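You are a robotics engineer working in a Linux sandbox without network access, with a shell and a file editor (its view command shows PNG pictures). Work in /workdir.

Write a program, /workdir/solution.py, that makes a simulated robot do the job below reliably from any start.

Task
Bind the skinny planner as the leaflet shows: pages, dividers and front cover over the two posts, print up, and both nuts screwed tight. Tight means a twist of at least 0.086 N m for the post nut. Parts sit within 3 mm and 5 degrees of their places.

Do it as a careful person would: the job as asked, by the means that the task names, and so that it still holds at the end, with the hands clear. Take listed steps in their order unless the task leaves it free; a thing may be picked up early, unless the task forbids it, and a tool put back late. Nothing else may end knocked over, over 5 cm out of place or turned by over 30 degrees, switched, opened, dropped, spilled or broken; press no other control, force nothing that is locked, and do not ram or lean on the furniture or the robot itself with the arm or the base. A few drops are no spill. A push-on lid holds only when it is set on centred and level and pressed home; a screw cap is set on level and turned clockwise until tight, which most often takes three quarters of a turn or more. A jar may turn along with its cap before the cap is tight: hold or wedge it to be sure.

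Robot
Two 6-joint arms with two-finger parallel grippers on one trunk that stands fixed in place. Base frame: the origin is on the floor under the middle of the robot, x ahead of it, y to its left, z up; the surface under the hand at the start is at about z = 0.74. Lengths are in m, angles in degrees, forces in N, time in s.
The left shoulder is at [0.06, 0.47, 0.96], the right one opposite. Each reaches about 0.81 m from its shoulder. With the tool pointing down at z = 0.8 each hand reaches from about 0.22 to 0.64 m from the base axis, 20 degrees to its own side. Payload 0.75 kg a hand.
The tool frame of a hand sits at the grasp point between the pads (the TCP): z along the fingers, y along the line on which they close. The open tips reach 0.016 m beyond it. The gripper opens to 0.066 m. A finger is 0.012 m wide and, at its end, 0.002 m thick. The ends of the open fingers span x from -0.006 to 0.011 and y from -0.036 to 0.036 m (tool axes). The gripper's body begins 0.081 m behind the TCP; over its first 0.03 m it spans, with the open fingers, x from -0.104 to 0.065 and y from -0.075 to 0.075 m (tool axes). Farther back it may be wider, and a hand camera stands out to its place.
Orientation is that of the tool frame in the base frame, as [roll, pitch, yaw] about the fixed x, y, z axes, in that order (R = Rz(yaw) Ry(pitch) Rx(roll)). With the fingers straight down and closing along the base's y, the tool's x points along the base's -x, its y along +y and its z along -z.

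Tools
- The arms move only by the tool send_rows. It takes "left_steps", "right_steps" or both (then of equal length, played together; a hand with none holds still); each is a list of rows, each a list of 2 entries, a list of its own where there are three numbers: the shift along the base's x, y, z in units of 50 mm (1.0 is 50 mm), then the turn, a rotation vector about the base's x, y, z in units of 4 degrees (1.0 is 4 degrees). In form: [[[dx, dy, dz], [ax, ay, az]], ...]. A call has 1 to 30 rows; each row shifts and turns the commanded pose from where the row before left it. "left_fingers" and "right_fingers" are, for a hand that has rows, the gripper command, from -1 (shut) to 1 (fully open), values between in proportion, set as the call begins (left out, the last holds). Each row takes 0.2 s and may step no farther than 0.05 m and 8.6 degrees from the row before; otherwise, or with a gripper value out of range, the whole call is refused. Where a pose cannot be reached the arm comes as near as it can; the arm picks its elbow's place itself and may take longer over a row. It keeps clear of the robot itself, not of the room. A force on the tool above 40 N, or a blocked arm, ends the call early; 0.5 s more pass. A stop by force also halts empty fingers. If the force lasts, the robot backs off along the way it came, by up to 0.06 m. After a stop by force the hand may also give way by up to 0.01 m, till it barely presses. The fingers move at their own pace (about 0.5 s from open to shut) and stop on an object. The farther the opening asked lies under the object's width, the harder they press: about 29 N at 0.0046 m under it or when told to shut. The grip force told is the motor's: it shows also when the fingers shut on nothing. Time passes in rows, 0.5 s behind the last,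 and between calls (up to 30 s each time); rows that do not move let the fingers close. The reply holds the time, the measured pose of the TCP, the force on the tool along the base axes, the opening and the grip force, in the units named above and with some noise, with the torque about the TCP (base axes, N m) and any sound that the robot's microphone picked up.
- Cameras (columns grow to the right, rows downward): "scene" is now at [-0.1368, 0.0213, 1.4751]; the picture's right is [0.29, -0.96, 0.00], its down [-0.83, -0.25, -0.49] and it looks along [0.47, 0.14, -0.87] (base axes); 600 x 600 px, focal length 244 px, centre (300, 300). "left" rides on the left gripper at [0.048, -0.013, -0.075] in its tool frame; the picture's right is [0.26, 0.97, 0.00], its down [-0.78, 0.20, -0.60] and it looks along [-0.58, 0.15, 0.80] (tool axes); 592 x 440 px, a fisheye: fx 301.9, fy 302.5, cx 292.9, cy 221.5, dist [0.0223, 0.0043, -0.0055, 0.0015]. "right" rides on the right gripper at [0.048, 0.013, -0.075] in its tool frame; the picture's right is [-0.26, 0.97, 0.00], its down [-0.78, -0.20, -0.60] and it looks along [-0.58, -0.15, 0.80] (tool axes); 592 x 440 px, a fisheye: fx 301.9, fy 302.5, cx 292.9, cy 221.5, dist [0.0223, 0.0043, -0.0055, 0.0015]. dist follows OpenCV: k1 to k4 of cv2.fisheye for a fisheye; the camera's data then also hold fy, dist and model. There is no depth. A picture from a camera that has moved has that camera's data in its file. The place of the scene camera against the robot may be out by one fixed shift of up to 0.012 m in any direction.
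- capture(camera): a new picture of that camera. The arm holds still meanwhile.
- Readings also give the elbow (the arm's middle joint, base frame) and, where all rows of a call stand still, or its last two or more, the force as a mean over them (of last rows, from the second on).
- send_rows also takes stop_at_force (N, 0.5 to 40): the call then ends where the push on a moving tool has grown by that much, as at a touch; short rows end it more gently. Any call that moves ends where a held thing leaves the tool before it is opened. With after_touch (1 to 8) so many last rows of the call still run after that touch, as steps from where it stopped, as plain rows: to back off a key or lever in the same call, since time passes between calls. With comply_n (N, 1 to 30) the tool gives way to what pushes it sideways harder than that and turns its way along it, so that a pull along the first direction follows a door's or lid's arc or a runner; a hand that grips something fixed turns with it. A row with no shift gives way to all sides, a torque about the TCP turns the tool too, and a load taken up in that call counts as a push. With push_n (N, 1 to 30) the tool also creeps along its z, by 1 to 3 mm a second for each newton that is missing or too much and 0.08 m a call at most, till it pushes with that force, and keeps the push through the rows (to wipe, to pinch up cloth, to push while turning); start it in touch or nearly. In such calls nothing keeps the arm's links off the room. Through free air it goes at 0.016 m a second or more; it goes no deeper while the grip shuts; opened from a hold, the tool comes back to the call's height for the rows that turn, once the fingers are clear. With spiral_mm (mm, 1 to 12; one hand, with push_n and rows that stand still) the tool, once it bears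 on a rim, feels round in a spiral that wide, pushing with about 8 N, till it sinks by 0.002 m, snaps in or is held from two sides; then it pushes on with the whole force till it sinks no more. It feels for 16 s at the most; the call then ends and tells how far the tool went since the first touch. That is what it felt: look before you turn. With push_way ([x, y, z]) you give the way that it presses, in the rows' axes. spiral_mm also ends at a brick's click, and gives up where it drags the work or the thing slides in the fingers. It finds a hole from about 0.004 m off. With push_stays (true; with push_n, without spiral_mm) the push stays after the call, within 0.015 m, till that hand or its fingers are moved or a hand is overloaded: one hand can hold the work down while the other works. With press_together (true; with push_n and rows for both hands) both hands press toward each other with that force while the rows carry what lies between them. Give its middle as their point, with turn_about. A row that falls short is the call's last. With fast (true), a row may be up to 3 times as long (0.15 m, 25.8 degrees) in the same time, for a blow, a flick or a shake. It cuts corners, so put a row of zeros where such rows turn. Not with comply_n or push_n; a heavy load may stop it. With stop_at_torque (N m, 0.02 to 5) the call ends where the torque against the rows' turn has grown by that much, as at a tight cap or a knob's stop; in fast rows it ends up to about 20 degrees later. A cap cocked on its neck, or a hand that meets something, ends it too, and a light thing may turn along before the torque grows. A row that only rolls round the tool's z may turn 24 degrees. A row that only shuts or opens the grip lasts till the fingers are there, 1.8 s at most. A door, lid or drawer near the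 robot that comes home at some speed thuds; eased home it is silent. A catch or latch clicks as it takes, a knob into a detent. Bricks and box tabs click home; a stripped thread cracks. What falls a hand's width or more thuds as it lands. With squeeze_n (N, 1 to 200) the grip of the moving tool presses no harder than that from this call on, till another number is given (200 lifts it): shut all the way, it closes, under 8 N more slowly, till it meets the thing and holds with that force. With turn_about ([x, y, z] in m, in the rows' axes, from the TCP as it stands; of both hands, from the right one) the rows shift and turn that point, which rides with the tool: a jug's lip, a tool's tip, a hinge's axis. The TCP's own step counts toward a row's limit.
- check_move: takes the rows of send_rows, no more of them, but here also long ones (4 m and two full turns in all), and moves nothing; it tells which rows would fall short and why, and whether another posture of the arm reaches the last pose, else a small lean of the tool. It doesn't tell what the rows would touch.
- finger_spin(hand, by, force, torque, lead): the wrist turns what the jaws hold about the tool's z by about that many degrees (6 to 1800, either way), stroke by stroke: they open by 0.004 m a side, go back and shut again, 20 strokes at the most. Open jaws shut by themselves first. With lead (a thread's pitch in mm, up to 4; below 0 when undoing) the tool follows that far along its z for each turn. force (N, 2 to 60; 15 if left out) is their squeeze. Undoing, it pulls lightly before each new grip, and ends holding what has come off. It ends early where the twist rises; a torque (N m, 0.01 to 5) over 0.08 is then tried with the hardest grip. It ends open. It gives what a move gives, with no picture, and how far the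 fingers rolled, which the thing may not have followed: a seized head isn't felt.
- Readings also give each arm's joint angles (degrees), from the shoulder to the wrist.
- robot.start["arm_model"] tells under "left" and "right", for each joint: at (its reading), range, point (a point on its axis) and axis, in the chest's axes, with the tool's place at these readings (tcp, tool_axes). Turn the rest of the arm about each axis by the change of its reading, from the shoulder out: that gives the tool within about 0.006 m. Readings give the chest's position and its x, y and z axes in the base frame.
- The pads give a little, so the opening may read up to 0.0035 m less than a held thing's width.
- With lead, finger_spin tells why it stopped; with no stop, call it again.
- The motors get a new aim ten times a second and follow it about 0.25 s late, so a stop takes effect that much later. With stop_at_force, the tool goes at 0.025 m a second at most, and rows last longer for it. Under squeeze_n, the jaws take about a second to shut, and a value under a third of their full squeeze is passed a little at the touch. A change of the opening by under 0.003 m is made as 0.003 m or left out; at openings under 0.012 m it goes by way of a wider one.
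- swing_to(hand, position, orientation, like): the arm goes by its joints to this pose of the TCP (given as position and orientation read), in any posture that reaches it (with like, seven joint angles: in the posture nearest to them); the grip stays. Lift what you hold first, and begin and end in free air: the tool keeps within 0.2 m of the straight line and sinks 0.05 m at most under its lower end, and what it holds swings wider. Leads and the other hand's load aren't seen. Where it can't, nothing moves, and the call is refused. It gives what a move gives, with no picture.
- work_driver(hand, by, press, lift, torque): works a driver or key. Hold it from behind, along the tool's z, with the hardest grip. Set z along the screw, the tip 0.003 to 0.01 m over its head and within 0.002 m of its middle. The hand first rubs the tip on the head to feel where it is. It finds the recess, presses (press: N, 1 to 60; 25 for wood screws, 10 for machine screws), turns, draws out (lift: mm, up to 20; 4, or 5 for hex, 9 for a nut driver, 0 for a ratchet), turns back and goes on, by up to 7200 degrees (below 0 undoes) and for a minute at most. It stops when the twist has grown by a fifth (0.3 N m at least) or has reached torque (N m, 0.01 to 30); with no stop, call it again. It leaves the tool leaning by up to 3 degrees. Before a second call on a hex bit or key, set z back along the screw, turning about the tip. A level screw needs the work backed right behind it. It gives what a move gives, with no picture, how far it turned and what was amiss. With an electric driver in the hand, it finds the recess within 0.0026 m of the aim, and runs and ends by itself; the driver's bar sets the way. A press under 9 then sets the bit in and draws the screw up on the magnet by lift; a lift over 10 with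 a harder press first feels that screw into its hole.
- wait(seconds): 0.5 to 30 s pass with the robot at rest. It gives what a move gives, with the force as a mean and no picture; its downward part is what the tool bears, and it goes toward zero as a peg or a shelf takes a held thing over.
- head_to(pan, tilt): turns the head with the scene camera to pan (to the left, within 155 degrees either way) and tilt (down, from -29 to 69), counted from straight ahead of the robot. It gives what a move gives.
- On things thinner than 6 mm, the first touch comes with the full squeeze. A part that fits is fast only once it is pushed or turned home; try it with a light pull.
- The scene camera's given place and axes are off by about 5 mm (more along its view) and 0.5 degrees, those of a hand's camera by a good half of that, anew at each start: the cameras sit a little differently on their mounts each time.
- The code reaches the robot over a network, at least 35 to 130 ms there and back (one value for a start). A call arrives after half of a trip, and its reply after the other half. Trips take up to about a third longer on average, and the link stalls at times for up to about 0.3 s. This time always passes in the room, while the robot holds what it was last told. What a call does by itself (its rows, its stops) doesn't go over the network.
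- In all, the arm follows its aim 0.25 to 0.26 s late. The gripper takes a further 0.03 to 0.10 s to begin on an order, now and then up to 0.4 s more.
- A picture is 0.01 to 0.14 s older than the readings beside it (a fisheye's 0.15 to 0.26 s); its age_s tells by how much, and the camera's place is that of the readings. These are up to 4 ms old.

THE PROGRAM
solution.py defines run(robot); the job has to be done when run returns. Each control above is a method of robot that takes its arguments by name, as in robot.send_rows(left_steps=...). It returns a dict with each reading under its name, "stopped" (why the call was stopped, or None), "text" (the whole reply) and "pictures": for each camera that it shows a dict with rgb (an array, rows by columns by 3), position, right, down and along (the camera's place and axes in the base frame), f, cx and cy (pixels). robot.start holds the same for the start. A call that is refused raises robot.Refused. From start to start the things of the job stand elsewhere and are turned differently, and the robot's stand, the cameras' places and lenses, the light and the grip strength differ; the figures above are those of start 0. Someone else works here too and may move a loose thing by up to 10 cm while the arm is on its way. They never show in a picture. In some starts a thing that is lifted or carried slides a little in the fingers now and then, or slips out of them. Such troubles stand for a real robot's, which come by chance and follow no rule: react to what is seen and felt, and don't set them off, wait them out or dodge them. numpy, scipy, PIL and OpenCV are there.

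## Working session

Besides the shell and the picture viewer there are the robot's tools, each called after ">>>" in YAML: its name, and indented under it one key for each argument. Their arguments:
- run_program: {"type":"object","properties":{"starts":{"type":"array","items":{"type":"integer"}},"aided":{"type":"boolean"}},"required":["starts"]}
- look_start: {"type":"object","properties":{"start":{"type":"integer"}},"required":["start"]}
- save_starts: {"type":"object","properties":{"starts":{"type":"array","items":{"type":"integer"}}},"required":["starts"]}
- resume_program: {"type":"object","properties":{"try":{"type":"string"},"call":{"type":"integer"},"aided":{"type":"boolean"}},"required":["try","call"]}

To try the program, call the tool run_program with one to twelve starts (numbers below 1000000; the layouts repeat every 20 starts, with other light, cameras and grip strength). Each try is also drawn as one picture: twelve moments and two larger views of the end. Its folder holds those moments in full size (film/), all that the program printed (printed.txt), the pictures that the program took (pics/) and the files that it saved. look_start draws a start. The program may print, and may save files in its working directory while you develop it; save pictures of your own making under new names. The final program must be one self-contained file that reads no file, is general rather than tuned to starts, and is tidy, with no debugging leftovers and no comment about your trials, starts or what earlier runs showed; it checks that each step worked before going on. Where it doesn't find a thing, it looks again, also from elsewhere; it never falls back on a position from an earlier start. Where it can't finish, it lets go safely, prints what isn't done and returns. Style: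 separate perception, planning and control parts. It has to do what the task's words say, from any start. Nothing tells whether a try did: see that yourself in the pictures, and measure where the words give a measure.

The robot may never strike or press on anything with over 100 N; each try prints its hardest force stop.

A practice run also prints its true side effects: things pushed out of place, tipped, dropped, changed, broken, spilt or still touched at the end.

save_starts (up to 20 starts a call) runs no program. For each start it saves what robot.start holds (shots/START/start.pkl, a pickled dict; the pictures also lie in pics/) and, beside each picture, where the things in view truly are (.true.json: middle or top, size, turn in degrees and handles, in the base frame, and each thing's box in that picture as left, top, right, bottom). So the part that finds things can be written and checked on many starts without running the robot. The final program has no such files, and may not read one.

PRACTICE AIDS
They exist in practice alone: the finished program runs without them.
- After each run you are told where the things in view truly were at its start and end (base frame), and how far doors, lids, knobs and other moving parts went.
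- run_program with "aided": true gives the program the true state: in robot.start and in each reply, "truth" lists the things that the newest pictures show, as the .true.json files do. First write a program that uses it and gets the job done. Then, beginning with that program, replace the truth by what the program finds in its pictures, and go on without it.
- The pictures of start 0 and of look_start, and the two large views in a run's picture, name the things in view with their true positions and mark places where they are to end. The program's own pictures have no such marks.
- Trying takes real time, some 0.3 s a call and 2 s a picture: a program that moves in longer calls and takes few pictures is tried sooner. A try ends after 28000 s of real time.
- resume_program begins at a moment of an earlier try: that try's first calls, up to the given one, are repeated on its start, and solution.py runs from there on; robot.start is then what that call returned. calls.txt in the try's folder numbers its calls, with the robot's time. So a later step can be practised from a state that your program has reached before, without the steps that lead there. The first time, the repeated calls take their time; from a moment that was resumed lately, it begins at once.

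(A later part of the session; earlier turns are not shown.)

```bash
cd /workdir; cat src/g_plan.py; cat src/i_find.py
```

```text
# ======================================================================================
# Planning: what lies where, and the ways to move it
# ======================================================================================

class Bench:
    """What is known to be on the table: loose parts, trays, and the planner, by its top sheet's pose."""

    def __init__(self):
        self.places = {part: [] for part in [*LEAFLET_ORDER, NUT]}
        self.trays = []
        self.planner = None
        self.bound = [BACK_COVER]
        self.thread_left = {}
        self.turned_nut = None

    @property
    def top(self):
        return self.bound[-1]

    @property
    def stack_z(self):
        return TABLE_Z + sum(part.thickness for part in self.bound)

    def usual_height(self, part):
        if part is self.top:
            return self.stack_z
        return (TRAY_FLOOR_Z if part is NUT else RAIL_Z) + part.thickness

    def bind(self, part, place):
        self.bound.append(part)
        self.places[part] = []
        self.planner = levelled(place, self.stack_z)

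    def note_planner(self, place):
        """Notes the planner's pose. What it has turned along with a nut is still left of that nut's thread."""
        if self.turned_nut is not None:
            self.thread_left[self.turned_nut] += wrapped(yaw_of(self.planner) - yaw_of(place))
        self.planner, self.turned_nut = levelled(place, self.stack_z), None

    def note_tray(self, tray):
        self.trays = [other for other in self.trays if apart(other, tray) > 0.2] + [tray]

    def room_before_leaflet(self, x):
        """How far x is on this side of the leaflet, which stands behind the trays."""
        return np.mean([tray[0, 3] for tray in self.trays] or [0.39]) + 0.17 - x

    def is_before_leaflet(self, place):
        """Whether a place can be a part's, and not that of its picture on the leaflet."""
        return self.room_before_leaflet(place[0, 3]) > 0

    def posts(self):
        return [at_height(self.planner @ shift(*post), POST_TOP_Z) for post in POSTS]

    def is_at_post(self, nut):
        """Whether what looks like a loose nut is more likely a post, or the nut on it."""
        return any(apart(nut, end) < (25 if post in self.thread_left else 10) * MM
                   for post, end in enumerate(self.posts()))

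    def hangs_on_posts(self, part, place):
        """Whether a sheet is in line with the planner and lower than if it lay on the posts' ends."""
        is_in_line = is_near(levelled(place, self.stack_z), self.planner, 4 * MM, 4 * DEG)
        return is_in_line and carry(place, POSTS)[:, 2].max() - part.thickness < POST_TOP_Z - 1 * MM

    def is_propped(self, sheet):
        """Whether a sheet stands behind the planner's spine and leans on the posts, too steeply to be taken."""
        return tilt_of(sheet) > 33 * DEG and (inverse(self.planner) @ sheet)[1, 3] > POSTS[0, 1]

    def is_on_sheet(self, points):
        """Whether any of the points lies over a loose sheet."""
        return any((np.abs(carry(inverse(sheet), points)[:, :2]) < [70 * MM, 32 * MM]).all(1).any()
                   for part in LEAFLET_ORDER for sheet in self.places[part])

    def solids(self):
        """Everything on the table as boxes: the pose of the top face, its length and its width."""
        for tray, (x, y, length, width, z) in product(self.trays, TRAY_BOXES):
            yield at_height(tray @ shift(x * MM, y * MM), z), length * MM, width * MM
        for part, places in self.places.items():
            for place in places:
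                yield levelled(place) if part is NUT else place, part.length, part.width
        yield self.planner, self.top.length, self.top.width
        for post in self.posts():
            yield post, 2 * HOLE_RADIUS, 2 * HOLE_RADIUS

    def ground(self, points, margin=0.0):
        """The height of the highest thing within `margin` of each point."""
        heights = np.full(len(points), TABLE_Z)
        for face, length, width in self.solids():
            tops = face[2, 3] - (points[:, :2] - face[:2, 3]) @ face[:2, 2] / face[2, 2]
            local = (np.c_[points[:, :2], tops] - face[:3, 3]) @ face[:3, :2]
            inside = (np.abs(local) < np.array([length, width]) / 2 + margin).all(1)
            heights[inside] = np.maximum(heights, tops)[inside]
        return heights

    def headroom(self, tool, part):
        """How far the fingertips stay above the ground while they close on a part or leave it."""
        tips = [carry(tool, finger_ends(opening)) for opening in np.linspace(part.width, opening_for(part), 3)]
        return (np.tile(tips[0][:, 2], 3) - self.ground(np.vstack(tips), 3 * MM)).min()

    def bears(self, tool, opening):
        """Whether the ground would stop the fingertips before the tool got there."""
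        tips = carry(tool, finger_ends(opening))
        return (tips[:, 2] < self.ground(tips)).any()

    def landing(self, part, place):
        """A level pose on the highest thing under the part."""
        points = NUT.underside(place) if part is NUT else carry(place, part.footprint)
        return levelled(place, self.ground(points).max() + part.thickness)

    def resting_pose(self, part, place):
        """How the part would lie if it were put down there; None where it wouldn't lie still and clear."""
        place = levelled(place)
        points = NUT.underside(place) if part is NUT else carry(place, part.footprint)
        for others, clearance in ((self.places[NUT], 25 * MM), ([self.planner], 80 * MM)):
            if any(np.linalg.norm(points[:, :2] - other[:2, 3], axis=1).min() < clearance for other in others):
                return None
        if self.is_on_sheet(points[np.abs(carry(inverse(place), points)[:, 0]) < 8 * MM]):
            return None
        heights = self.ground(points)
        if part is NUT:
            is_flat = self.ground(points, 13 * MM).max() - heights.min() < 1 * MM
            return at_height(place, heights.max() + NUT.thickness) if is_flat else None
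        terms = np.c_[np.ones(len(points)), part.footprint[:, :2]]
        planes = np.array([linprog([1, x * MM, y * MM], -terms, -heights, bounds=(None, None)).x
                           for x, y in ((8, 0), (-8, 8), (-8, -8))])
        z, slope_x, slope_y = planes.mean(0)
        if np.ptp(terms @ planes.T, axis=1).max() > 1.5 * MM or np.hypot(slope_x, slope_y) > 0.22:
            return None
        return at_height(place, z) @ tipped(slope_y, -slope_x) @ shift(z=part.thickness)

    def relay_spots(self, part):
        """Places where a part can wait for its next grip: a nut between the arms, a sheet at the trays."""
        if part is NUT:
            spots = [shift(x * MM, y * MM) for x, y in product(range(245, 400, 30), range(-120, 121, 30))]
            spots.sort(key=lambda spot: np.hypot(spot[0, 3], abs(spot[1, 3]) + 0.55))
        else:
            along = [(-72, 74), (-72, 86), (-110, 175), (-70, 175), (-30, 175)]
            across = [(-90, 100), (-90, 114), (15, 43), (-185, 100)]
            spots = [flat_pose(x * MM, side * y * MM, 0, yaw) for places, yaw in ((along, 0), (across, np.pi / 2))
                     for (x, y), side in product(places, (1, -1))]
            spots = [tray @ spot @ end for tray, spot, end in product(self.trays, TRAY_SLOTS + spots, ENDS)]
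        spots = [self.resting_pose(part, spot) for spot in spots]
        return [spot for spot in spots if spot is not None][:12 if part is NUT else None]


TRAVEL_Z = 0.816
NEAREST_FINGER_X = 0.212
NEAREST_POST_X = 0.27
LEANS = np.arange(-30, 31, 7.5) * DEG
BEARINGS = np.arange(0, 360, 30) * DEG
RELAY_COST = 2.5


def lifted(tool):
    """The pose above, at which the hand and its load pass over everything."""
    return at_height(tool, max(tool[2, 3], TRAVEL_Z + 40 * MM * np.sin(tilt_of(tool @ DOWN))))


def opening_for(part):
    return min(part.width + 36 * MM, FULL_OPENING)


def full_depth(part):
    """How far the fingertips should reach below a part's top."""
    return (8 if part in (NUT, LEAFLET_ORDER[-1]) else 10) * MM


def grip_at(part, hold, depth):
    """The tool's pose in the part's frame."""
    middle = part.thickness / 2
    return shift(z=-middle) @ hold @ shift(z=TIP_DEPTH + middle - depth) @ DOWN


def free_depth(bench, part, place, hold):
    """The depth of grip that the ground round the part leaves room for."""
    tool = place @ grip_at(part, hold, full_depth(part))
    lack = (1.5 if part is NUT else 0.5) * MM - bench.headroom(tool, part)
    return full_depth(part) - max(0, lack) / -tool[2, 2]


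def holds(part, leans):
    """The ways to hold a part, each with its cost: upright and by the middle is best."""
    if part is NUT:
        return [(abs(lean) / (10 * DEG), tipped(0, lean) @ shift(1.5 * MM)) for lean in leans]
    return [(abs(lean) / (10 * DEG) + abs(slide) / 10, shift(slide * MM) @ end @ tipped(0, lean))
            for lean, slide, end in product(leans, (0, -20, 20, -36, 36), ENDS)]


def stances(part, place):
    """The poses that a part at this place may be taken to have: a nut is round and has two like ends."""
    if part is not NUT:
        return [place]
    if is_on_side(place):
        return [place @ flip for flip in NUT_FLIPS]
    return [flat_pose(*place[:3, 3], yaw) for yaw in BEARINGS]


def strain(model, tool):
    """How awkward a low pose of the tool and the pose above it are; infinite if they won't do."""
    too_near = carry(tool, finger_ends(FULL_OPENING))[:, 0].min() < NEAREST_FINGER_X
    body = carry(tool, HAND_BODY)
    leans_too_far = body[:, 0].max() > tool[0, 3] + 135 * MM or body[:, 2].min() < RAIL_Z
    low = None if too_near or leans_too_far else model.reach(tool)
    high = None if low is None else model.reach(lifted(tool))
    if high is None or abs(high[5] - low[5]) > np.pi:
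        return np.inf
    leeway = min(model.leeway(low), model.leeway(high)) / DEG
    return max(0, 10 / leeway - 1) + 0.1 * abs(low[5]) if leeway > 2 else np.inf


@dataclass
class Leg:
    """One arm's way of taking a part from one place to another, or of dragging it there."""
    cost: float
    arm: object
    hold: np.ndarray
    start: np.ndarray
    end: np.ndarray
    onward: "Leg" = None
    is_drag: bool = False


def plan_legs(bench, arm, part, place, ends, leans, enough):
    """The cheapest few ways for an arm to take the part from its place to one of the ends."""
    legs = []
    for cost, hold in sorted(holds(part, leans), key=lambda option: option[0]):
        if len(legs) >= enough and cost > legs[enough - 1].cost:
            break
        grip = grip_at(part, hold, full_depth(part))
        starts = [(strain(arm.model, start @ grip), start) for start in stances(part, place)]
        starts = [(effort, start) for effort, start in starts if effort < np.inf]
        if not starts:
            continue
        end_effort, end = min(((strain(arm.model, end @ grip), end) for end in ends), key=lambda pair: pair[0])
        for effort, start in starts if end_effort < np.inf else []:
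            depth = free_depth(bench, part, start, hold)
            open_tip_drop = (opening_for(part) - part.width) / 2 * abs(start[2, 1])
            if depth > open_tip_drop:
                shallowness = (full_depth(part) - depth) / (2 * MM)
                legs.append(Leg(cost + effort + end_effort + shallowness, arm, hold, start, end))
        legs.sort(key=lambda leg: leg.cost)
    return legs[:enough]


def plan_route(bench, builder, arms, part, place, goal, visited):
    """Yields first legs of the part's way to its goal, best first: straight there or by a new relay.

    A nut that lies on its side is taken at a slant and let go so nearly upright that it tips onto its end.
    """
    def last_legs(start, enough):
        return plan_legs(bench, builder, part, start, [goal], [0] if part is NUT else LEANS, enough)

    legs = last_legs(place, 4)
    yield from (leg for leg in legs if leg.cost < RELAY_COST)
    legs = [leg for leg in legs if leg.cost >= RELAY_COST]
    for spot in bench.relay_spots(part):
        ends, leans, avoided = stances(part, spot), LEANS, [place, *visited]
        if is_on_side(place):
            ends = [end @ shift(z=3 * MM) @ tipped(0, lean * DEG) for end, lean in product(ends, (-30, 30))]
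            leans, avoided = (-60 * DEG, 60 * DEG), []
        if all(apart(spot, other) > 30 * MM for other in avoided):
            for onward, arm in product(last_legs(spot, 1), arms):
                for leg in plan_legs(bench, arm, part, place, ends, leans, 3 if part is NUT else 1):
                    legs.append(replace(leg, cost=leg.cost + RELAY_COST + onward.cost, onward=onward))
    yield from sorted(legs, key=lambda leg: leg.cost)


def plan_drags(bench, arms, part, place, downhill):
    """Yields ways to draw a sheet downhill and onto open ground, with the fingertips on its lower half."""
    def obstruction(end):
        points, descent = carry(end, part.footprint), (end - place)[:2, 3] @ downhill
        overshoot = max(0, -bench.room_before_leaflet(points[:, 0].max()))
        return bench.ground(points, 10 * MM).mean() + overshoot - descent / 2

    end = min((shift(*turn([0, 0, yaw])[:, 0] * 45 * MM) @ place for yaw in BEARINGS), key=obstruction)
    spot = shift(y=np.clip(50 * downhill @ place[:2, 1], -14, 14) * MM)
    legs = []
    for arm, yaw in product(arms, BEARINGS):
        hold = spot @ pose(place[:3, :3].T @ turn([0, 0, yaw])) @ shift(3 * MM)
        cost = sum(strain(arm.model, stop @ grip_at(part, hold, 0)) for stop in (place, end))
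        legs += [Leg(cost, arm, hold, place, end, is_drag=True)] if cost < np.inf else []
    yield from sorted(legs, key=lambda leg: leg.cost)


def nut_goal(model, post, roll=133 * DEG):
    """The nut's pose on top of a post, turned so that the wrist is rolled back for a stroke."""
    for yaw in (0, np.pi):
        place = flat_pose(*post[:2, 3], POST_TOP_Z + NUT.thickness, yaw)
        angles = model.reach(place @ DOWN)
        if angles is not None:
            return place @ flat_pose(0, 0, 0, roll - angles[5])
    return place


@dataclass
class Stroke:
    """One turn of the wrist with a nut: how far, in what steps, to what twist (N m) and under what press (N).

    The press keeps the planner from turning along. It goes through the nut, or through the
    fingertips where they bear on the cover, which leaves the whole grip for the twist.
    """
    angle: float
    step: float
    torque: float
    press: float
    bears_on_cover: bool = False


CATCH_THREAD = Stroke(270 * DEG, 22.5 * DEG, 0.06, 10)
RUN_DOWN = Stroke(334 * DEG, 22.5 * DEG, 0.06, 12)
SNUG_UP = Stroke(54 * DEG, 6 * DEG, 0.15, 16, bears_on_cover=True)
FEEL_FOR_END = replace(SNUG_UP, angle=30 * DEG, step=3 * DEG, torque=0.11)
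FULL_TWIST = replace(FEEL_FOR_END, torque=0.4)
STROKE_DEPTH = 6 * MM
STROKE_GRIP = grip_at(NUT, shift(1.5 * MM), STROKE_DEPTH)
STROKE_LEEWAY = (2.2 * MM, 3 * MM, 2 * MM)


def stroke_stance(model, planner, post, stroke):
    """A seated nut's pose, turned as a stroke begins. Fingertips find the cover on either side along its spine."""
    end = planner @ shift(*POSTS[post])
    if not stroke.bears_on_cover:
        return at_height(nut_goal(model, end, stroke.angle / 2), NUT_SEAT_Z)
    places = [at_height(end @ flat_pose(0, 0, 0, yaw * DEG + stroke.angle / 2), NUT_SEAT_Z) for yaw in (90, -90)]
    return min(places, key=lambda place: strain(model, place @ STROKE_GRIP))
# ======================================================================================
# Control: finding things with both arms
# ======================================================================================

class Crew:
    """The two arms, of which one works while the other is parked, and what they have seen."""
    OVERVIEW_Z = 1.02
    SWEEP = [shift(x, y) for x, y in product((0.34, 0.46), (0.25, 0.0, 0.5, -0.25, 0.7))]
    CALIBRATION_VIEWS = [(0, 0, 0.84, 0), (0.02, 0.03, 0.816, 70), (0.02, -0.03, 0.816, -70), (0.03, 0, 0.816, 0)]

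    def __init__(self, robot):
        self.robot = robot
        self.arms = [Arm(robot, hand) for hand in ("left", "right")]
        self.scene_gains = white_balance(Picture(robot.start["pictures"]["scene"]))
        self.at_work = list(self.arms)
        self.arm = None
        self.bench = Bench()

    def park(self, but=None):
        for arm in [arm for arm in self.at_work if arm is not but]:
            arm.travel(flat_pose(0.27, 0.85 * arm.chain.shoulder[1, 3], 0.97, 0) @ DOWN)
            self.at_work.remove(arm)

    def use(self, arm):
        self.park(but=arm)
        self.arm, self.at_work = arm, [arm]
        return arm

    def look_from(self, view, arm=None):
        """A picture with the tool at a pose, by the nearer arm if none is given; None if it's out of reach."""
        arm = arm or min(self.arms, key=lambda arm: apart(view, arm.chain.shoulder))
        if strain(arm.model, view) == np.inf or not self.use(arm).accepts(lifted(arm.tool), view):
            return None
        arm.travel(view)
        return arm.look(learn_mount=not arm.model.landmarks)

    def overview(self, centre):
        return self.look_from(flat_pose(max(centre[0, 3] - 0.085, 0.26), centre[1, 3], self.OVERVIEW_Z, 0) @ DOWN)

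    def spot(self, picture, part, area):
        """Places where a picture from afar seems to show the part, other than those known."""
        bench = self.bench
        if part is NUT:
            places = [place for place in spot_nuts(picture, bench.usual_height(NUT), area)
                      if not bench.is_at_post(place) and all(apart(place, nut) > 20 * MM for nut in bench.places[NUT])]
        else:
            places = spot_sheets(picture, part, bench.usual_height(part), area, PLAUSIBLE, part is not bench.top)
        return list(filter(bench.is_before_leaflet, places))

    def note_tray(self, picture, guesses):
        """Notes a tray near one of the guesses, and tells whether the picture shows one."""
        tray = spot_tray(picture, guesses)
        if tray is not None:
            self.bench.note_tray(tray)
        return tray is not None

    def survey(self, centre):
        """Notes the sheets that lie round a place, their tray and the nut in it."""
        picture, bench, area = self.overview(centre), self.bench, area_round(centre, 0.24)
        if picture is None:
            return
        for part in LEAFLET_ORDER:
            if not bench.places[part] and part not in bench.bound:
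                bench.places[part] = spot_sheets(picture, part, bench.usual_height(part), area, SURE)[:1]
        sheets = [place for part in LEAFLET_ORDER for place in bench.places[part] if apart(place, centre) < 0.2]
        if self.note_tray(picture, [sheet @ inverse(slot) for sheet, slot in product([centre, *sheets], TRAY_SLOTS)]):
            bench.places[NUT] += [place for place in self.spot(picture, NUT, area)
                                  if bench.ground(place[None, :3, 3], 3 * MM)[0] == TRAY_FLOOR_Z][:1]

    def learn_from(self, picture, fit, z):
        """Lets the arm learn from a sheet that lies level at a known height; gives the sheet's pose."""
        arm = self.arm
        if not arm.model.landmarks or tilt_of(fit.place) > 1.5 * DEG or abs(fit.place[2, 3] - z) > 3 * MM:
            return fit.place
        landmark = Landmark(levelled(fit.place, z), z)
        arm.model.learn(landmark, arm.angles, fit)
        picture.pose = arm.model.camera(arm.angles)
        return landmark.place

    def measure(self, picture, part, guess):
        """The pose of a part near the guess in a close picture; or None."""
        bench = self.bench
        if part is not NUT:
            fit = sight_sheet(picture, part, guess)
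            if fit is None or not bench.is_before_leaflet(fit.place):
                return None
            if part is bench.top and (fit.support < SURE or bench.is_on_sheet(fit.place[None, :3, 3])):
                return None
            return self.learn_from(picture, fit, bench.usual_height(part))
        for place in sight_nuts(picture, guess, 0.11):
            if bench.is_before_leaflet(place) and not bench.is_at_post(place):
                z = bench.ground(place[None, :3, 3])[0] + (NUT.width / 2 if is_on_side(place) else NUT.thickness)
                return seen_at_height(picture, place, z) if place[2, 3] < z + 5 * MM else place
        return None

    def inspect(self, part, guess):
        picture = self.look_from(flat_pose(np.clip(guess[0, 3] + 0.01, 0.25, 0.46), guess[1, 3], 0.84, 0) @ DOWN)
        return None if picture is None else self.measure(picture, part, guess)

    def look_round(self, part, centre):
        """Yields the places of a part that an overview hints at and a close look bears out."""
        picture = self.overview(centre)
        if picture is None:
            return
        for known in [tray for tray in self.bench.trays if apart(tray, centre) < 0.17]:
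            self.note_tray(picture, [known @ flat_pose(0, 0, 0, yaw * DEG) for yaw in (0, -5, 5, -10, 10)])
        for guess in self.spot(picture, part, area_round(centre, 0.2))[:2]:
            place = self.inspect(part, guess)
            if place is not None:
                yield place

    def hunt(self, part):
        """Yields the places of a part that may be anywhere, beginning with the head camera's hints."""
        self.park()
        scene = take_picture(self.robot, "scene", self.scene_gains)
        for centre in self.spot(scene, part, WORK_AREA)[:2] + self.SWEEP:
            yield from self.look_round(part, centre)

    def find(self, part):
        for place in self.hunt(part):
            return levelled(place, self.bench.usual_height(part))
        raise Setback(f"the {part.name} can't be found")

    def calibrate(self, part):
        """Finds a sheet and learns the errors of the arm next to it from several views; gives its pose."""
        place = self.find(part)
        arm, landmark = self.arm, Landmark(place, place[2, 3])
        for x, y, z, yaw in self.CALIBRATION_VIEWS:
            view = at_height(shift(x, y) @ flat_pose(*landmark.place[:3, 3], yaw * DEG), z) @ DOWN
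            if strain(arm.model, view) < np.inf and arm.accepts(view):
                arm.travel(view)
                fit = sight_sheet(arm.look(learn_mount=True), part, landmark.place)
                if fit is not None:
                    arm.model.learn(landmark, arm.angles, fit)
        if len(landmark.sightings) < 2 or arm.model.worst_miss(landmark) > 1.5 * MM:
            arm.model.forget(landmark)
            raise Setback(f"the views of the {part.name} don't agree")
        return landmark.place
```

```bash
cd /workdir; cat dev/tv.sh dev/ev.sh dev/trace.py dev/mont.py; grep -n "" runs/026_start541/trace.txt | grep -n -i "p21[0-9]\|p22[0-2]" | cut -c1-220 | head -40
```

```text
#!/bin/bash
# tv.sh RUN from to : compact trace view
sed -n "${2:-1},${3:-9999}p" /workdir/runs/$1/trace.txt | sed -e 's/ F\[[^]]*\]//; s/ c[0-9]* */ /; s/|0\.0 0\.0 /|/g; s/|-0\.0 -*0\.0 /|/g; s/|0\.0 -0\.0 /|/g; s/ -> None//; s/  */ /g; s/hold<0.0 0.0 0.0|0.0>/hold0/' | cut -c1-${4:-200}
#!/bin/bash
# ev.sh RUN width : main events
/workdir/dev/tv.sh $1 1 99999 ${2:-150} | sed -n '/MODE/,$p' | grep "MODE\|TRUE\|draw_pl\|= drag\|= pick\|! pick\|note_if_bound\|PRINT" | grep -v "dev drop" | sed -e 's/leg [0-9.]* //; s/ tool.*//; s/PRINT Setback: //'
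import pickle as _pickle, time as _time, traceback as _tb
cv2.setNumThreads(1)
np.set_printoptions(precision=1,suppress=True,linewidth=220)
class _Abort(BaseException): pass
_CAP_T,_CAP_S=2800,12
_S={'setbacks':0,'t':0.,'pic':0,'depth':0,'call':0,'truth':[]}
_out=None
def _log(*a):
    _out.write('%6.1f c%-4d p%-3d '%(_S['t'],_S['call'],_S['pic'])+'  '*_S['depth']+' '.join(str(x) for x in a)+'\n'); _out.flush()
def _sh(x):
    if isinstance(x,np.ndarray) and x.shape==(4,4):
        if x[2,2]<0: return 'T'+_sh(x@DOWN)
        return '<%.1f %.1f %.1f|%.1f %.1f %.1f>'%(*(x[:3,3]*1e3),*Rotation.from_matrix(x[:3,:3]).as_euler('xyz',degrees=True))
    if isinstance(x,Part): return x.name
    if isinstance(x,Arm): return x.hand
    if isinstance(x,Fit): return 'fit %.2f %s'%(x.support,_sh(x.place))
    if isinstance(x,Leg): return 'leg %.1f %s hold%s %s->%s %s'%(x.cost,x.arm.hand,_sh(x.hold),_sh(x.start),_sh(x.end),'DRAG' if x.is_drag else 'last' if x.onward is None else 'relay')
    if isinstance(x,Stroke): return '.'
    if isinstance(x,(list,tuple)) and len(x)>6: return '[%d]'%len(x)
    if isinstance(x,(list,tuple)): return '['+', '.join(_sh(y) for y in x)+']'
    if isinstance(x,(float,np.floating)): return '%.4g'%x
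    if isinstance(x,(Picture,Binder,np.ndarray,Landmark)) or callable(x): return '.'
    return str(x)
def _wrap(owner,name,enter=False,extra=None,quiet=False):
    f=owner[name] if isinstance(owner,dict) else getattr(owner,name)
    def g(*a,**k):
        args=' '.join(s for s in map(_sh,a) if s!='.')
        if enter: _log('>',name,args)
        _S['depth']+=enter; t=_time.process_time()
        try: r=f(*a,**k)
        except Exception as e: _S['depth']-=enter; _log('!',name,type(e).__name__,e); raise
        _S['depth']-=enter; t=_time.process_time()-t
        if quiet and not r: return r
        if not enter or r is not None or extra: _log('=',name,'' if enter else args,'->',_sh(r),extra(*a) if extra else '','(%.0fs cpu)'%t if t>2 and not enter else '')
        return r
    if isinstance(owner,dict): owner[name]=g
    else: setattr(owner,name,g)
def _st(b,*a):
    A=b.arm; r=A.reply
    return 'tool%s w%.1f F%s'%(_sh(A.tool),A.opening*1e3,r[A.hand+'_wrist_force'])+(' grip'+_sh(b.load.grip) if b.load else '')
for _n in ('sight_sheet','sight_held','sight_posts','sight_nuts','spot_sheets','spot_nuts','spot_tray','sight_stack'): _wrap(globals(),_n)
for _n in ('bind_sheet','fit_nut','survey','find','thread_sheet','set_nut','has_nut','run_down','tighten','make_room','put_down','press_home','overview'): _wrap(Binder,_n,True)
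_wrap(Binder,'calibrate',True,lambda b,p:'err %s mount %s miss %.2f'%(b.arm.model.errors[:12]/DEG,b.arm.model.errors[12:15]*1e3,b.arm.model.worst_miss(b.arm.model.landmarks[-1])*1e3))
for _n in ('pick','drag','look_with_load','lower_and_let_go'): _wrap(Binder,_n,False,_st)
for _n in ('choose_leg',): _wrap(Binder,_n)
_wrap(Binder,'note_if_bound',quiet=True)
_fn=Binder.face_nut
def _face_nut(b,post,stroke):
    _S['all']=True
    try: _fn(b,post,stroke)
    finally: _S['all']=False
    _log('= face_nut nut in tool',(inverse(b.arm.tool)@b.nut_place(post))[:3,3]*1e3,'z %.1f'%(b.arm.tool[2,3]*1e3),'planner',_sh(b.bench.planner))
Binder.face_nut=_face_nut
_tn=Binder.turn_nut
def _turn_nut(b,post,stroke,*a):
    A=b.arm; send=A.send; left=b.bench.thread_left[post]; o=[]
    def spy(aims,**k):
        if 'stop_at_torque' in k: o.append('z%.1f w%.1f F%s T%.2f'%(A.tool[2,3]*1e3,A.opening*1e3,A.reply[A.hand+'_wrist_force'],A.reply[A.hand+'_wrist_torque'][2]))
        r=send(aims,**k)
        if 'stop_at_torque' in k: o.append('-> z%.1f w%.1f F%s T%.2f'%(A.tool[2,3]*1e3,A.opening*1e3,A.reply[A.hand+'_wrist_force'],A.reply[A.hand+'_wrist_torque'][2]))
        return r
    A.send=spy; r='ERR'
    try: r=_tn(b,post,stroke,*a); return r
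    finally:
        del A.send
        _log('= turn_nut %d/%d t%.3f p%d %s left %d'%((left-b.bench.thread_left[post])/DEG,stroke.angle/DEG+.01,stroke.torque,stroke.press,{True:'STOP',False:'free'}.get(r,r),b.bench.thread_left[post]/DEG),' '.join(o).replace(', ',' '))
Binder.turn_nut=_turn_nut
_wrap(globals(),'sight_round_post')
_wrap(Arm,'wiggle',False,lambda A:'z%.1f'%(A.tool[2,3]*1e3))
_wrap(Arm,'set_on',False,lambda A,goal,p:'err %s'%(difference(A.tool,goal)*[1e3,1e3,1e3,57,57,57]))
_print=print
def print(*a):
    if a and str(a[0]).startswith('Setback'): _S['setbacks']+=1
    _log('PRINT',*a); _print(*a)
def _truth(T):
    out=[]
    for t in T:
        n=t['name']
        if not any(w in n for w in ('cover','block','divider','nut','tray','leaflet')): continue
        same=[u for u in _S['truth'] if u['name']==n]
        u=min(same,key=lambda u:np.linalg.norm(np.subtract(u['centre'],t['centre']))) if same else None
        d=np.linalg.norm(np.subtract(u['centre'],t['centre'])) if u else 9
        if u is None or (n=='post nut' and len(same)<2 and d>.1): _S['truth'].append(dict(t)); new=True
        else:
            new=d>.0025 or abs((u['yaw']-t['yaw']+180)%360-180)>2 or abs(u['tilt']-t['tilt'])>2 or (_S.get('all') and (n=='back cover' or (n=='post nut' and t['centre'][2]>.765)))
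            if new: u.update(t)
        if new: out.append('%s(%d,%d,%d|%d,t%d)'%(''.join(w[:4] for w in n.split()[:2]),*np.round(np.array(t['centre'])*1e3),t['yaw']+90,t['tilt']))
    if out: _log('TRUE',' '.join(out))
class Recorder:
    def __init__(s,robot):
        s._r=robot; s.start=robot.start; s.Refused=robot.Refused; s._f=open('log.pkl','wb'); s._put('start',{},robot.start)
    def _put(s,name,k,r):
        if isinstance(r,dict) and name!='start' and r.get('pictures'):
            r=dict(r,pictures={c:{k_:v for k_,v in p.items() if k_!='rgb'} for c,p in r['pictures'].items()})
        _pickle.dump((name,k,r),s._f); s._f.flush()
    def __getattr__(s,name):
        def call(**k):
            _S['call']+=1
            if _S['t']>_CAP_T or _S['setbacks']>_CAP_S: raise _Abort('cap')
            try: r=getattr(s._r,name)(**k)
            except s.Refused as e: s._put(name,k,'Refused '+str(e)); _log('REFUSED',name,e); raise
            s._put(name,k,r); _S['t']=r.get('time',_S['t']); _S['pic']+=name=='capture'
            if name=='capture': _truth(r.get('truth',[]))
            odd=[l for l in r['text'].split('\n') if not l.startswith(('left','right','chest','head','time','truth','taken','every row','stops so far'))]
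            if odd and 'torque grew' not in odd[0]: _log('NOTE',name,' / '.join(odd)[:260])
            return r
        return call
_run=run
def run(robot):
    global _out
    _out=open('trace.txt','w')
    try: _run(Recorder(robot))
    except _Abort: _log('ABORTED by dev cap'); print('ABORTED by dev cap')
    except Exception: _log(_tb.format_exc()); raise
    _log('end cpu %.0f'%_time.process_time())
"""mont.py RUN cols scale p p p  (p = capture count column of trace.txt)"""
import sys,glob,os
from PIL import Image, ImageDraw
def pics(run):
    d=run if os.path.isdir(run) else '/workdir/runs/'+run
    fs=sorted(glob.glob(d+'/pics/*.png'),key=lambda f:int(os.path.basename(f).split('_')[0]))
    return [None]+[f for f in fs if not os.path.basename(f).startswith('000_')]
def mont(files,out='m.png',cols=3,scale=1.0,crop=None,labels=None):
    ims=[Image.open(f).convert('RGB') for f in files]
    if crop: ims=[i.crop(crop) for i in ims]
    w,h=max(i.width for i in ims),max(i.height for i in ims); w=int(w*scale);h=int(h*scale)
    W=Image.new('RGB',(cols*w,((len(ims)+cols-1)//cols)*h))
    for k,(i,f) in enumerate(zip(ims,labels or files)):
        i=i.resize((int(i.width*scale),int(i.height*scale)),Image.LANCZOS); ImageDraw.Draw(i).text((3,3),f.split('/')[-1],fill=(255,255,0))
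        W.paste(i,((k%cols)*w,(k//cols)*h))
    W.save(out)
if __name__=='__main__':
    if os.path.exists('/workdir/m.png'): os.remove('/workdir/m.png')
    P=pics(sys.argv[1]); cols=int(sys.argv[2]); sc=float(sys.argv[3])
    mont([P[int(n)] for n in sys.argv[4:]],'/workdir/m.png',cols,sc,labels=['p'+n for n in sys.argv[4:]])
478:478:1535.7 c939  p210     TRUE backcove(418,340,757|143,t0) postnut(378,347,772|-3,t0)
479:479:1535.7 c939  p210     = sight_round_post front cover <413.7 338.9 767.0|0.0 0.0 147.1> -> fit 0.85 <411.7 332.0 766.3|-0.2 -0.0 140.1>  
480:480:1540.7 c942  p211     TRUE backcove(418,340,757|143,t0) postnut(436,304,772|207,t0) postnut(378,347,772|-3,t0)
481:481:1540.7 c943  p212     TRUE backcove(418,340,757|143,t0) postnut(436,304,772|207,t0) postnut(378,347,772|-3,t0)
482:482:1540.7 c943  p212     = sight_round_post front cover <411.7 332.0 767.0|0.0 0.0 140.1> -> fit 0.82 <412.0 332.1 766.4|-0.1 0.1 140.1>  
483:483:1540.7 c943  p212     = face_nut nut in tool [1.7 3.  9.1] z 786.2 planner <412.0 332.1 767.0|0.0 0.0 140.1>
484:484:1555.4 c952  p212     = turn_nut 36/54 t0.150 p16 STOP left 11 z782.1 w13.9 F[-1.0 -0.5 11.5] T0.04 -> z782.4 w13.9 F[4.3 -0.5 2.4] T-0.29
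485:485:1561.8 c957  p213     TRUE backcove(418,338,757|142,t0) postnut(435,302,771|207,t0) postnut(378,346,772|-32,t0)
486:486:1561.8 c957  p213     = sight_round_post front cover <412.0 332.1 767.0|0.0 0.0 140.1> -> None  
487:487:1561.8 c957  p213     > has_nut 1
488:488:1573.1 c961  p214       TRUE backcove(418,338,757|142,t0) postnut(435,302,772|207,t0) postnut(378,346,772|-32,t0)
489:489:1573.1 c962  p215       TRUE backcove(418,338,757|142,t0) postnut(435,302,772|207,t0) postnut(378,346,772|-32,t0)
490:490:1573.1 c962  p215       = sight_stack front cover <412.0 332.1 767.0|0.0 0.0 140.1> -> fit 0.99 <410.6 329.2 766.6|-0.0 0.1 141.0>  
491:491:1573.1 c962  p215     = has_nut  -> True  
492:492:1581.3 c967  p216     TRUE backcove(418,338,757|142,t0) orantab(413,341,757|143,t0) postnut(435,302,771|207,t0) postnut(378,346,772|-32,t0)
493:493:1581.3 c967  p216     = sight_round_post front cover <410.7 329.2 767.0|0.0 0.0 141.0> -> fit 0.85 <411.0 329.9 766.1|-0.1 -0.1 141.0>  
494:494:1587.8 c971  p217     TRUE backcove(418,338,757|142,t0) postnut(435,302,772|208,t0) postnut(379,346,772|-32,t0)
495:495:1587.8 c971  p217     = sight_round_post front cover <411.0 329.9 767.0|0.0 0.0 141.0> -> None  
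496:496:1587.8 c971  p217   ! tighten Setback the nut isn't between the fingers
497:497:1587.8 c971  p217 ! fit_nut Setback the nut isn't between the fingers
498:498:1587.8 c971  p217 PRINT Setback: the nut isn't between the fingers.
499:499:1592.9 c974  p217 > fit_nut 1
500:500:1592.9 c974  p217   > make_room 
501:501:1592.9 c974  p217   > has_nut 1
502:502:1602.5 c977  p218     TRUE postnut(435,302,772|208,t0) postnut(379,346,772|-32,t0)
503:503:1602.5 c978  p219     TRUE postnut(435,302,772|208,t0) postnut(379,346,772|-32,t0)
504:504:1602.5 c978  p219     = sight_stack front cover <411.0 329.9 767.0|0.0 0.0 141.0> -> fit 0.99 <410.8 329.1 766.4|0.0 0.1 141.0>  
505:505:1602.5 c978  p219   = has_nut  -> True  
506:506:1602.5 c978  p219   > run_down 1 <371.4 338.2 775.0|0.0 0.0 141.0>
507:507:1602.5 c978  p219   > tighten 1
508:508:1610.9 c983  p220     TRUE backcove(418,338,757|142,t0) postnut(435,302,771|208,t0) postnut(378,346,772|-32,t0)
509:509:1610.9 c984  p221     TRUE backcove(418,338,757|142,t0) postnut(435,302,771|208,t0) postnut(378,346,772|-32,t0)
510:510:1610.9 c984  p221     = sight_round_post front cover <410.9 329.1 767.0|0.0 0.0 141.0> -> fit 0.86 <411.1 329.8 766.0|-0.1 -0.1 141.0>  
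511:511:1620.2 c989  p222     TRUE backcove(418,338,757|142,t0) postnut(435,302,772|208,t0) postnut(379,346,772|-32,t0)
```

```bash
cd /workdir; cat dev/load.py; cat src/c_fit.py; python dev/mont.py 026_start541 2 1.0 212 213 216 217; grep -h "sight_round_post" runs/02[3-6]*/trace.txt | sed -e 's/.*-> //' | awk '{print $1=="fit"?$2:"None"}' | sort | uniq -c
```

```text
import json,glob,pickle,sys,os
for _f in sorted(glob.glob('/workdir/src/*.py')): exec(compile(open(_f).read(),_f,'exec'))
from scipy.optimize import least_squares
np.set_printoptions(precision=2,suppress=True,linewidth=200)
def load(p):
    d=json.load(open(p.replace('.png','.json'))); d['rgb']=cv2.imread(p)[:,:,::-1].copy(); return Picture(d)
def toolT(r,h): return pose(Rotation.from_euler('xyz',r[h+'_orientation'],degrees=True).as_matrix(),r[h+'_position'])
def show(T): return '%s %s'%(np.round(T[:3,3]*1e3,1),np.round(Rotation.from_matrix(T[:3,:3]).as_euler('xyz',degrees=True),2))
def overlay(pic,T,M,im=None,k=2,col=(255,0,0)):
    if im is None: im=cv2.resize(pic.image.clip(0,255).astype(np.uint8),None,fx=k,fy=k,interpolation=cv2.INTER_CUBIC)
    for u in pic.project(carry(T,edge_points(M,T))): cv2.circle(im,tuple(np.round((u+.5)*k-.5).astype(int)),0,col,2)
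    return im
def tile(ims,cols,out='/workdir/m.png'):
    h=max(i.shape[0] for i in ims); w=max(i.shape[1] for i in ims)
    W=np.zeros((h*((len(ims)+cols-1)//cols),w*cols,3),np.uint8)
    for k,i in enumerate(ims): W[(k//cols)*h:(k//cols)*h+i.shape[0],(k%cols)*w:(k%cols)*w+i.shape[1]]=i.clip(0,255)
    cv2.imwrite(out,W[:,:,::-1])
def rect(pic,T,xr,yr,res,z=0):
    X,Y=np.meshgrid(np.arange(xr[0],xr[1],res),np.arange(yr[1],yr[0],-res))
    return pic.sample(pic.project(carry(T,np.stack([X,Y,np.full_like(X,z)],-1)))).clip(0,255).astype(np.uint8)
def readlog(run):
    out=[]
    with open(f'/workdir/runs/{run}/log.pkl','rb') as f:
        while True:
            try: out.append(pickle.load(f))
            except EOFError: return out
NAMES={'back cover':'back cover','note pages':'note page block','teal divider':'teal tab divider','week pages':'week page block','orange divider':'orange tab divider','month pages':'month page block','front cover':'striped front cover'}
def truth(s,cam='scene'): return json.load(open(f'/workdir/shots/{s}/pics/000_{cam}.true.json'))['things']
def start(s): return pickle.load(open(f'/workdir/shots/{s}/start.pkl','rb'))
def true_place(T,part):
    t=[t for t in T if t['name']==NAMES[part.name]]
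    return flat_pose(*t[0]['centre'][:2],t[0]['foot_top_z'][0]+part.thickness,(t[0]['yaw']+90)*DEG) if t else None
def all_truth(s):
    T=[]
    for c in ('scene','left','right'):
        for t in truth(s,c):
            if not any(u['name']==t['name'] and np.hypot(*np.subtract(u['centre'],t['centre'])[:2])<.02 for u in T): T.append(t)
    return T
def told_mount(cam):
    s=1 if cam=='left' else -1
    return pose(nearest_rotation(np.array([[.26*s,.97,0],[-.78,.2*s,-.6],[-.58,.15*s,.8]]).T),[.048,-.013*s,-.075])
def captures(run):
    """(p index, camera, file, truth, opening, call)"""
    sys.path.insert(0,'/workdir/dev'); import mont
    L=readlog(run); P=mont.pics(run); p=0; w={'left':.066,'right':.066}; out=[]
    for i,(n,k,r) in enumerate(L):
        if isinstance(r,dict):
            for h in w: w[h]=r.get(h+'_grip_width',w[h])
        if n=='capture':
            p+=1; out.append((p,k['camera'],P[p],r.get('truth',[]),w.get(k['camera']),i))
    return out
def load_hand(f,cam,w):
    pic=load(f)
    if cam!='scene': hide_fingers(pic,told_mount(cam),w)
    g=white_balance(load(os.path.dirname(f)+f"/000_{cam}.png")); pic.image*=g.astype(np.float32); pic.ceiling=255*g
    return pic
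# ======================================================================================
# Perception
# ======================================================================================

class Picture:
    """An image with its lens and the camera's pose."""

    def __init__(self, data, gains=1.0):
        self.image = cv2.GaussianBlur(np.float32(np.asarray(data["rgb"]) * gains), (0, 0), 0.5)
        self.ceiling = 255 * gains
        self.focal = np.array([data["f"], data.get("fy", data["f"])])
        self.centre = np.array([data["cx"], data["cy"]])
        self.fisheye = np.array(data["dist"]) if data.get("model") == "fisheye" else None
        axes = np.array([data["right"], data["down"], data["along"]]).T
        self.pose = pose(nearest_rotation(axes), data["position"])
        self.free = np.ones(self.image.shape[:2], np.uint8)

    def project(self, points):
        """The pixels of points that are given in the camera's own frame."""
        if self.fisheye is None:
            return points[..., :2] / np.maximum(points[..., 2:], 1e-6) * self.focal + self.centre
        radius = np.maximum(np.hypot(points[..., 0], points[..., 1]), 1e-12)
        angle = np.arctan2(radius, points[..., 2])
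        bent = angle * np.polyval(np.r_[self.fisheye[::-1], 1], angle ** 2)
        return points[..., :2] * (bent / radius)[..., None] * self.focal + self.centre

    def sample(self, pixels, method=cv2.INTER_CUBIC):
        pixels = np.clip(pixels, -50, 2000).astype(np.float32)
        return cv2.remap(self.image, pixels[..., 0], pixels[..., 1], method)

    def shows(self, pixels):
        """Which of these pixels lie in the picture and aren't hidden by the hand."""
        column, row = np.moveaxis(np.round(np.clip(pixels, -50, 2000)).astype(int), -1, 0)
        rows, columns = self.free.shape
        inside = (column > 2) & (row > 2) & (column < columns - 3) & (row < rows - 3)
        return inside & (self.free[row.clip(0, rows - 1), column.clip(0, columns - 1)] > 0)

    def pixels_of(self, points):
        return self.project(carry(inverse(self.pose), points))

    def hide(self, polygon):
        polygons = [np.round(polygon).astype(np.int32)]
        cv2.fillPoly(self.free, polygons, 0)
        cv2.polylines(self.free, polygons, True, 0, 7)


@dataclass
class Fit:
    """Where a set of edges lies, and which share of them the picture bears out."""
    place: np.ndarray
    in_camera: np.ndarray
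    support: float
    information: np.ndarray


def edge_points(edges, in_camera):
    """The edges' points as the camera sees them: a wall that faces it ends at its foot."""
    points = edges[:, POINT].copy()
    eye = inverse(in_camera)[:3, 3]
    points[:, 2] -= edges[:, WALL] * (((eye - points) * edges[:, OUTWARD]).sum(1) > 0)
    return points


def seek_edges(picture, points, edges, in_camera, reach):
    """Looks across each edge, within `reach` pixels, for the nearest clear step in colour."""
    def direction(vectors):
        return unit(picture.project(carry(in_camera, points + 0.1 * MM * vectors)) - pixels)

    pixels = picture.project(carry(in_camera, points))
    along = direction(edges[:, ALONG])
    across = along[:, ::-1] * [1, -1]
    across *= np.sign((direction(edges[:, OUTWARD]) * across).sum(1))[:, None]
    offsets = np.arange(-reach - 1.5, reach + 1.51, 0.25)
    line = pixels[:, None] + across[:, None] * offsets[None, :, None]
    profile = sum(picture.sample(line + side * along[:, None]) for side in (-0.8, 0, 0.8)) / 3
    fall = profile[:, :-8] - profile[:, 8:]
    offsets = offsets[4:-4]
    polarity = np.sign(fall.sum(2))
    strength = np.linalg.norm(fall, axis=2) * (polarity * edges[:, POLARITY, None] >= 0)
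    rows = np.arange(len(edges))
    best = (strength * np.exp(-0.5 * (offsets / (0.8 * reach)) ** 2)).argmax(1)
    for _ in range(4):
        best = best.clip(2, len(offsets) - 3)
        best += np.stack([strength[rows, best + k] for k in (-1, 0, 1)]).argmax(0) - 1
    best = best.clip(2, len(offsets) - 3)
    before, peak, after = (strength[rows, best + k] for k in (-2, 0, 2))
    fraction = np.clip(0.5 * (before - after) / np.minimum(before - 2 * peak + after, -1e-6), -1, 1)
    found = pixels + across * (offsets[best] + 0.5 * fraction)[:, None]
    visible = picture.shows(pixels)
    clear = visible & (peak > 10) & (peak >= before) & (peak >= after)
    return found, across, polarity[rows, best], clear, visible


def fit_edges(picture, edges, place, spread, reaches):
    """Moves `place` (by about `spread` at most) till the edges lie on those in the picture.

    A seventh unknown is how far bright areas bloom into dark ones.
    """
    guess = inverse(picture.pose) @ place
    prior = np.diag(np.r_[spread, 0.3] ** -2.0)
    state = np.zeros(7)
    for reach in reaches:
        in_camera = guess @ nudge(state)
        points = edge_points(edges, in_camera)
        found, across, polarity, clear, visible = seek_edges(picture, points, edges, in_camera, reach)
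        if clear.sum() < 8:
            return Fit(place, guess, 0.0, np.zeros((6, 6)))

        def misses(x):
            pixels = picture.project(carry(guess @ nudge(x), points[clear]))
            return ((pixels - found[clear]) * across[clear]).sum(1) + x[6] * polarity[clear]

        miss, slope = jacobian(misses, state, [1e-5] * 3 + [1e-4] * 3 + [1e-3])
        step = np.zeros(7)
        for scale in reach / np.array([1, 2, 3, 5, 6]):
            weight = 0.25 / scale ** 2 / (1 + ((miss + slope @ step) / scale) ** 2) ** 2
            normal = (slope.T * weight) @ slope
            step = -np.linalg.solve(normal + prior, (slope.T * weight) @ miss + prior @ state)
        state = state + step
    support = (np.abs(miss + slope @ step) < 0.7).sum() / max(visible.sum(), len(edges) / 2)
    return Fit(place @ nudge(state), guess @ nudge(state), support, normal[:6, :6])


def best_fit(picture, edges, places, spread, reaches):
    fits = [fit_edges(picture, edges, place, spread, reaches) for place in places]
    return max(fits, key=lambda fit: fit.support)


      9 0.80
      5 0.81
     11 0.82
      4 0.83
     12 0.84
     12 0.85
     25 0.86
     36 0.87
     36 0.88
     33 0.89
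     25 0.90
     36 0.91
     59 0.92
     88 0.93
    116 0.94
    124 0.95
    297 0.96
    450 0.97
    203 0.98
     10 0.99
      2 1.00
     39 None
```

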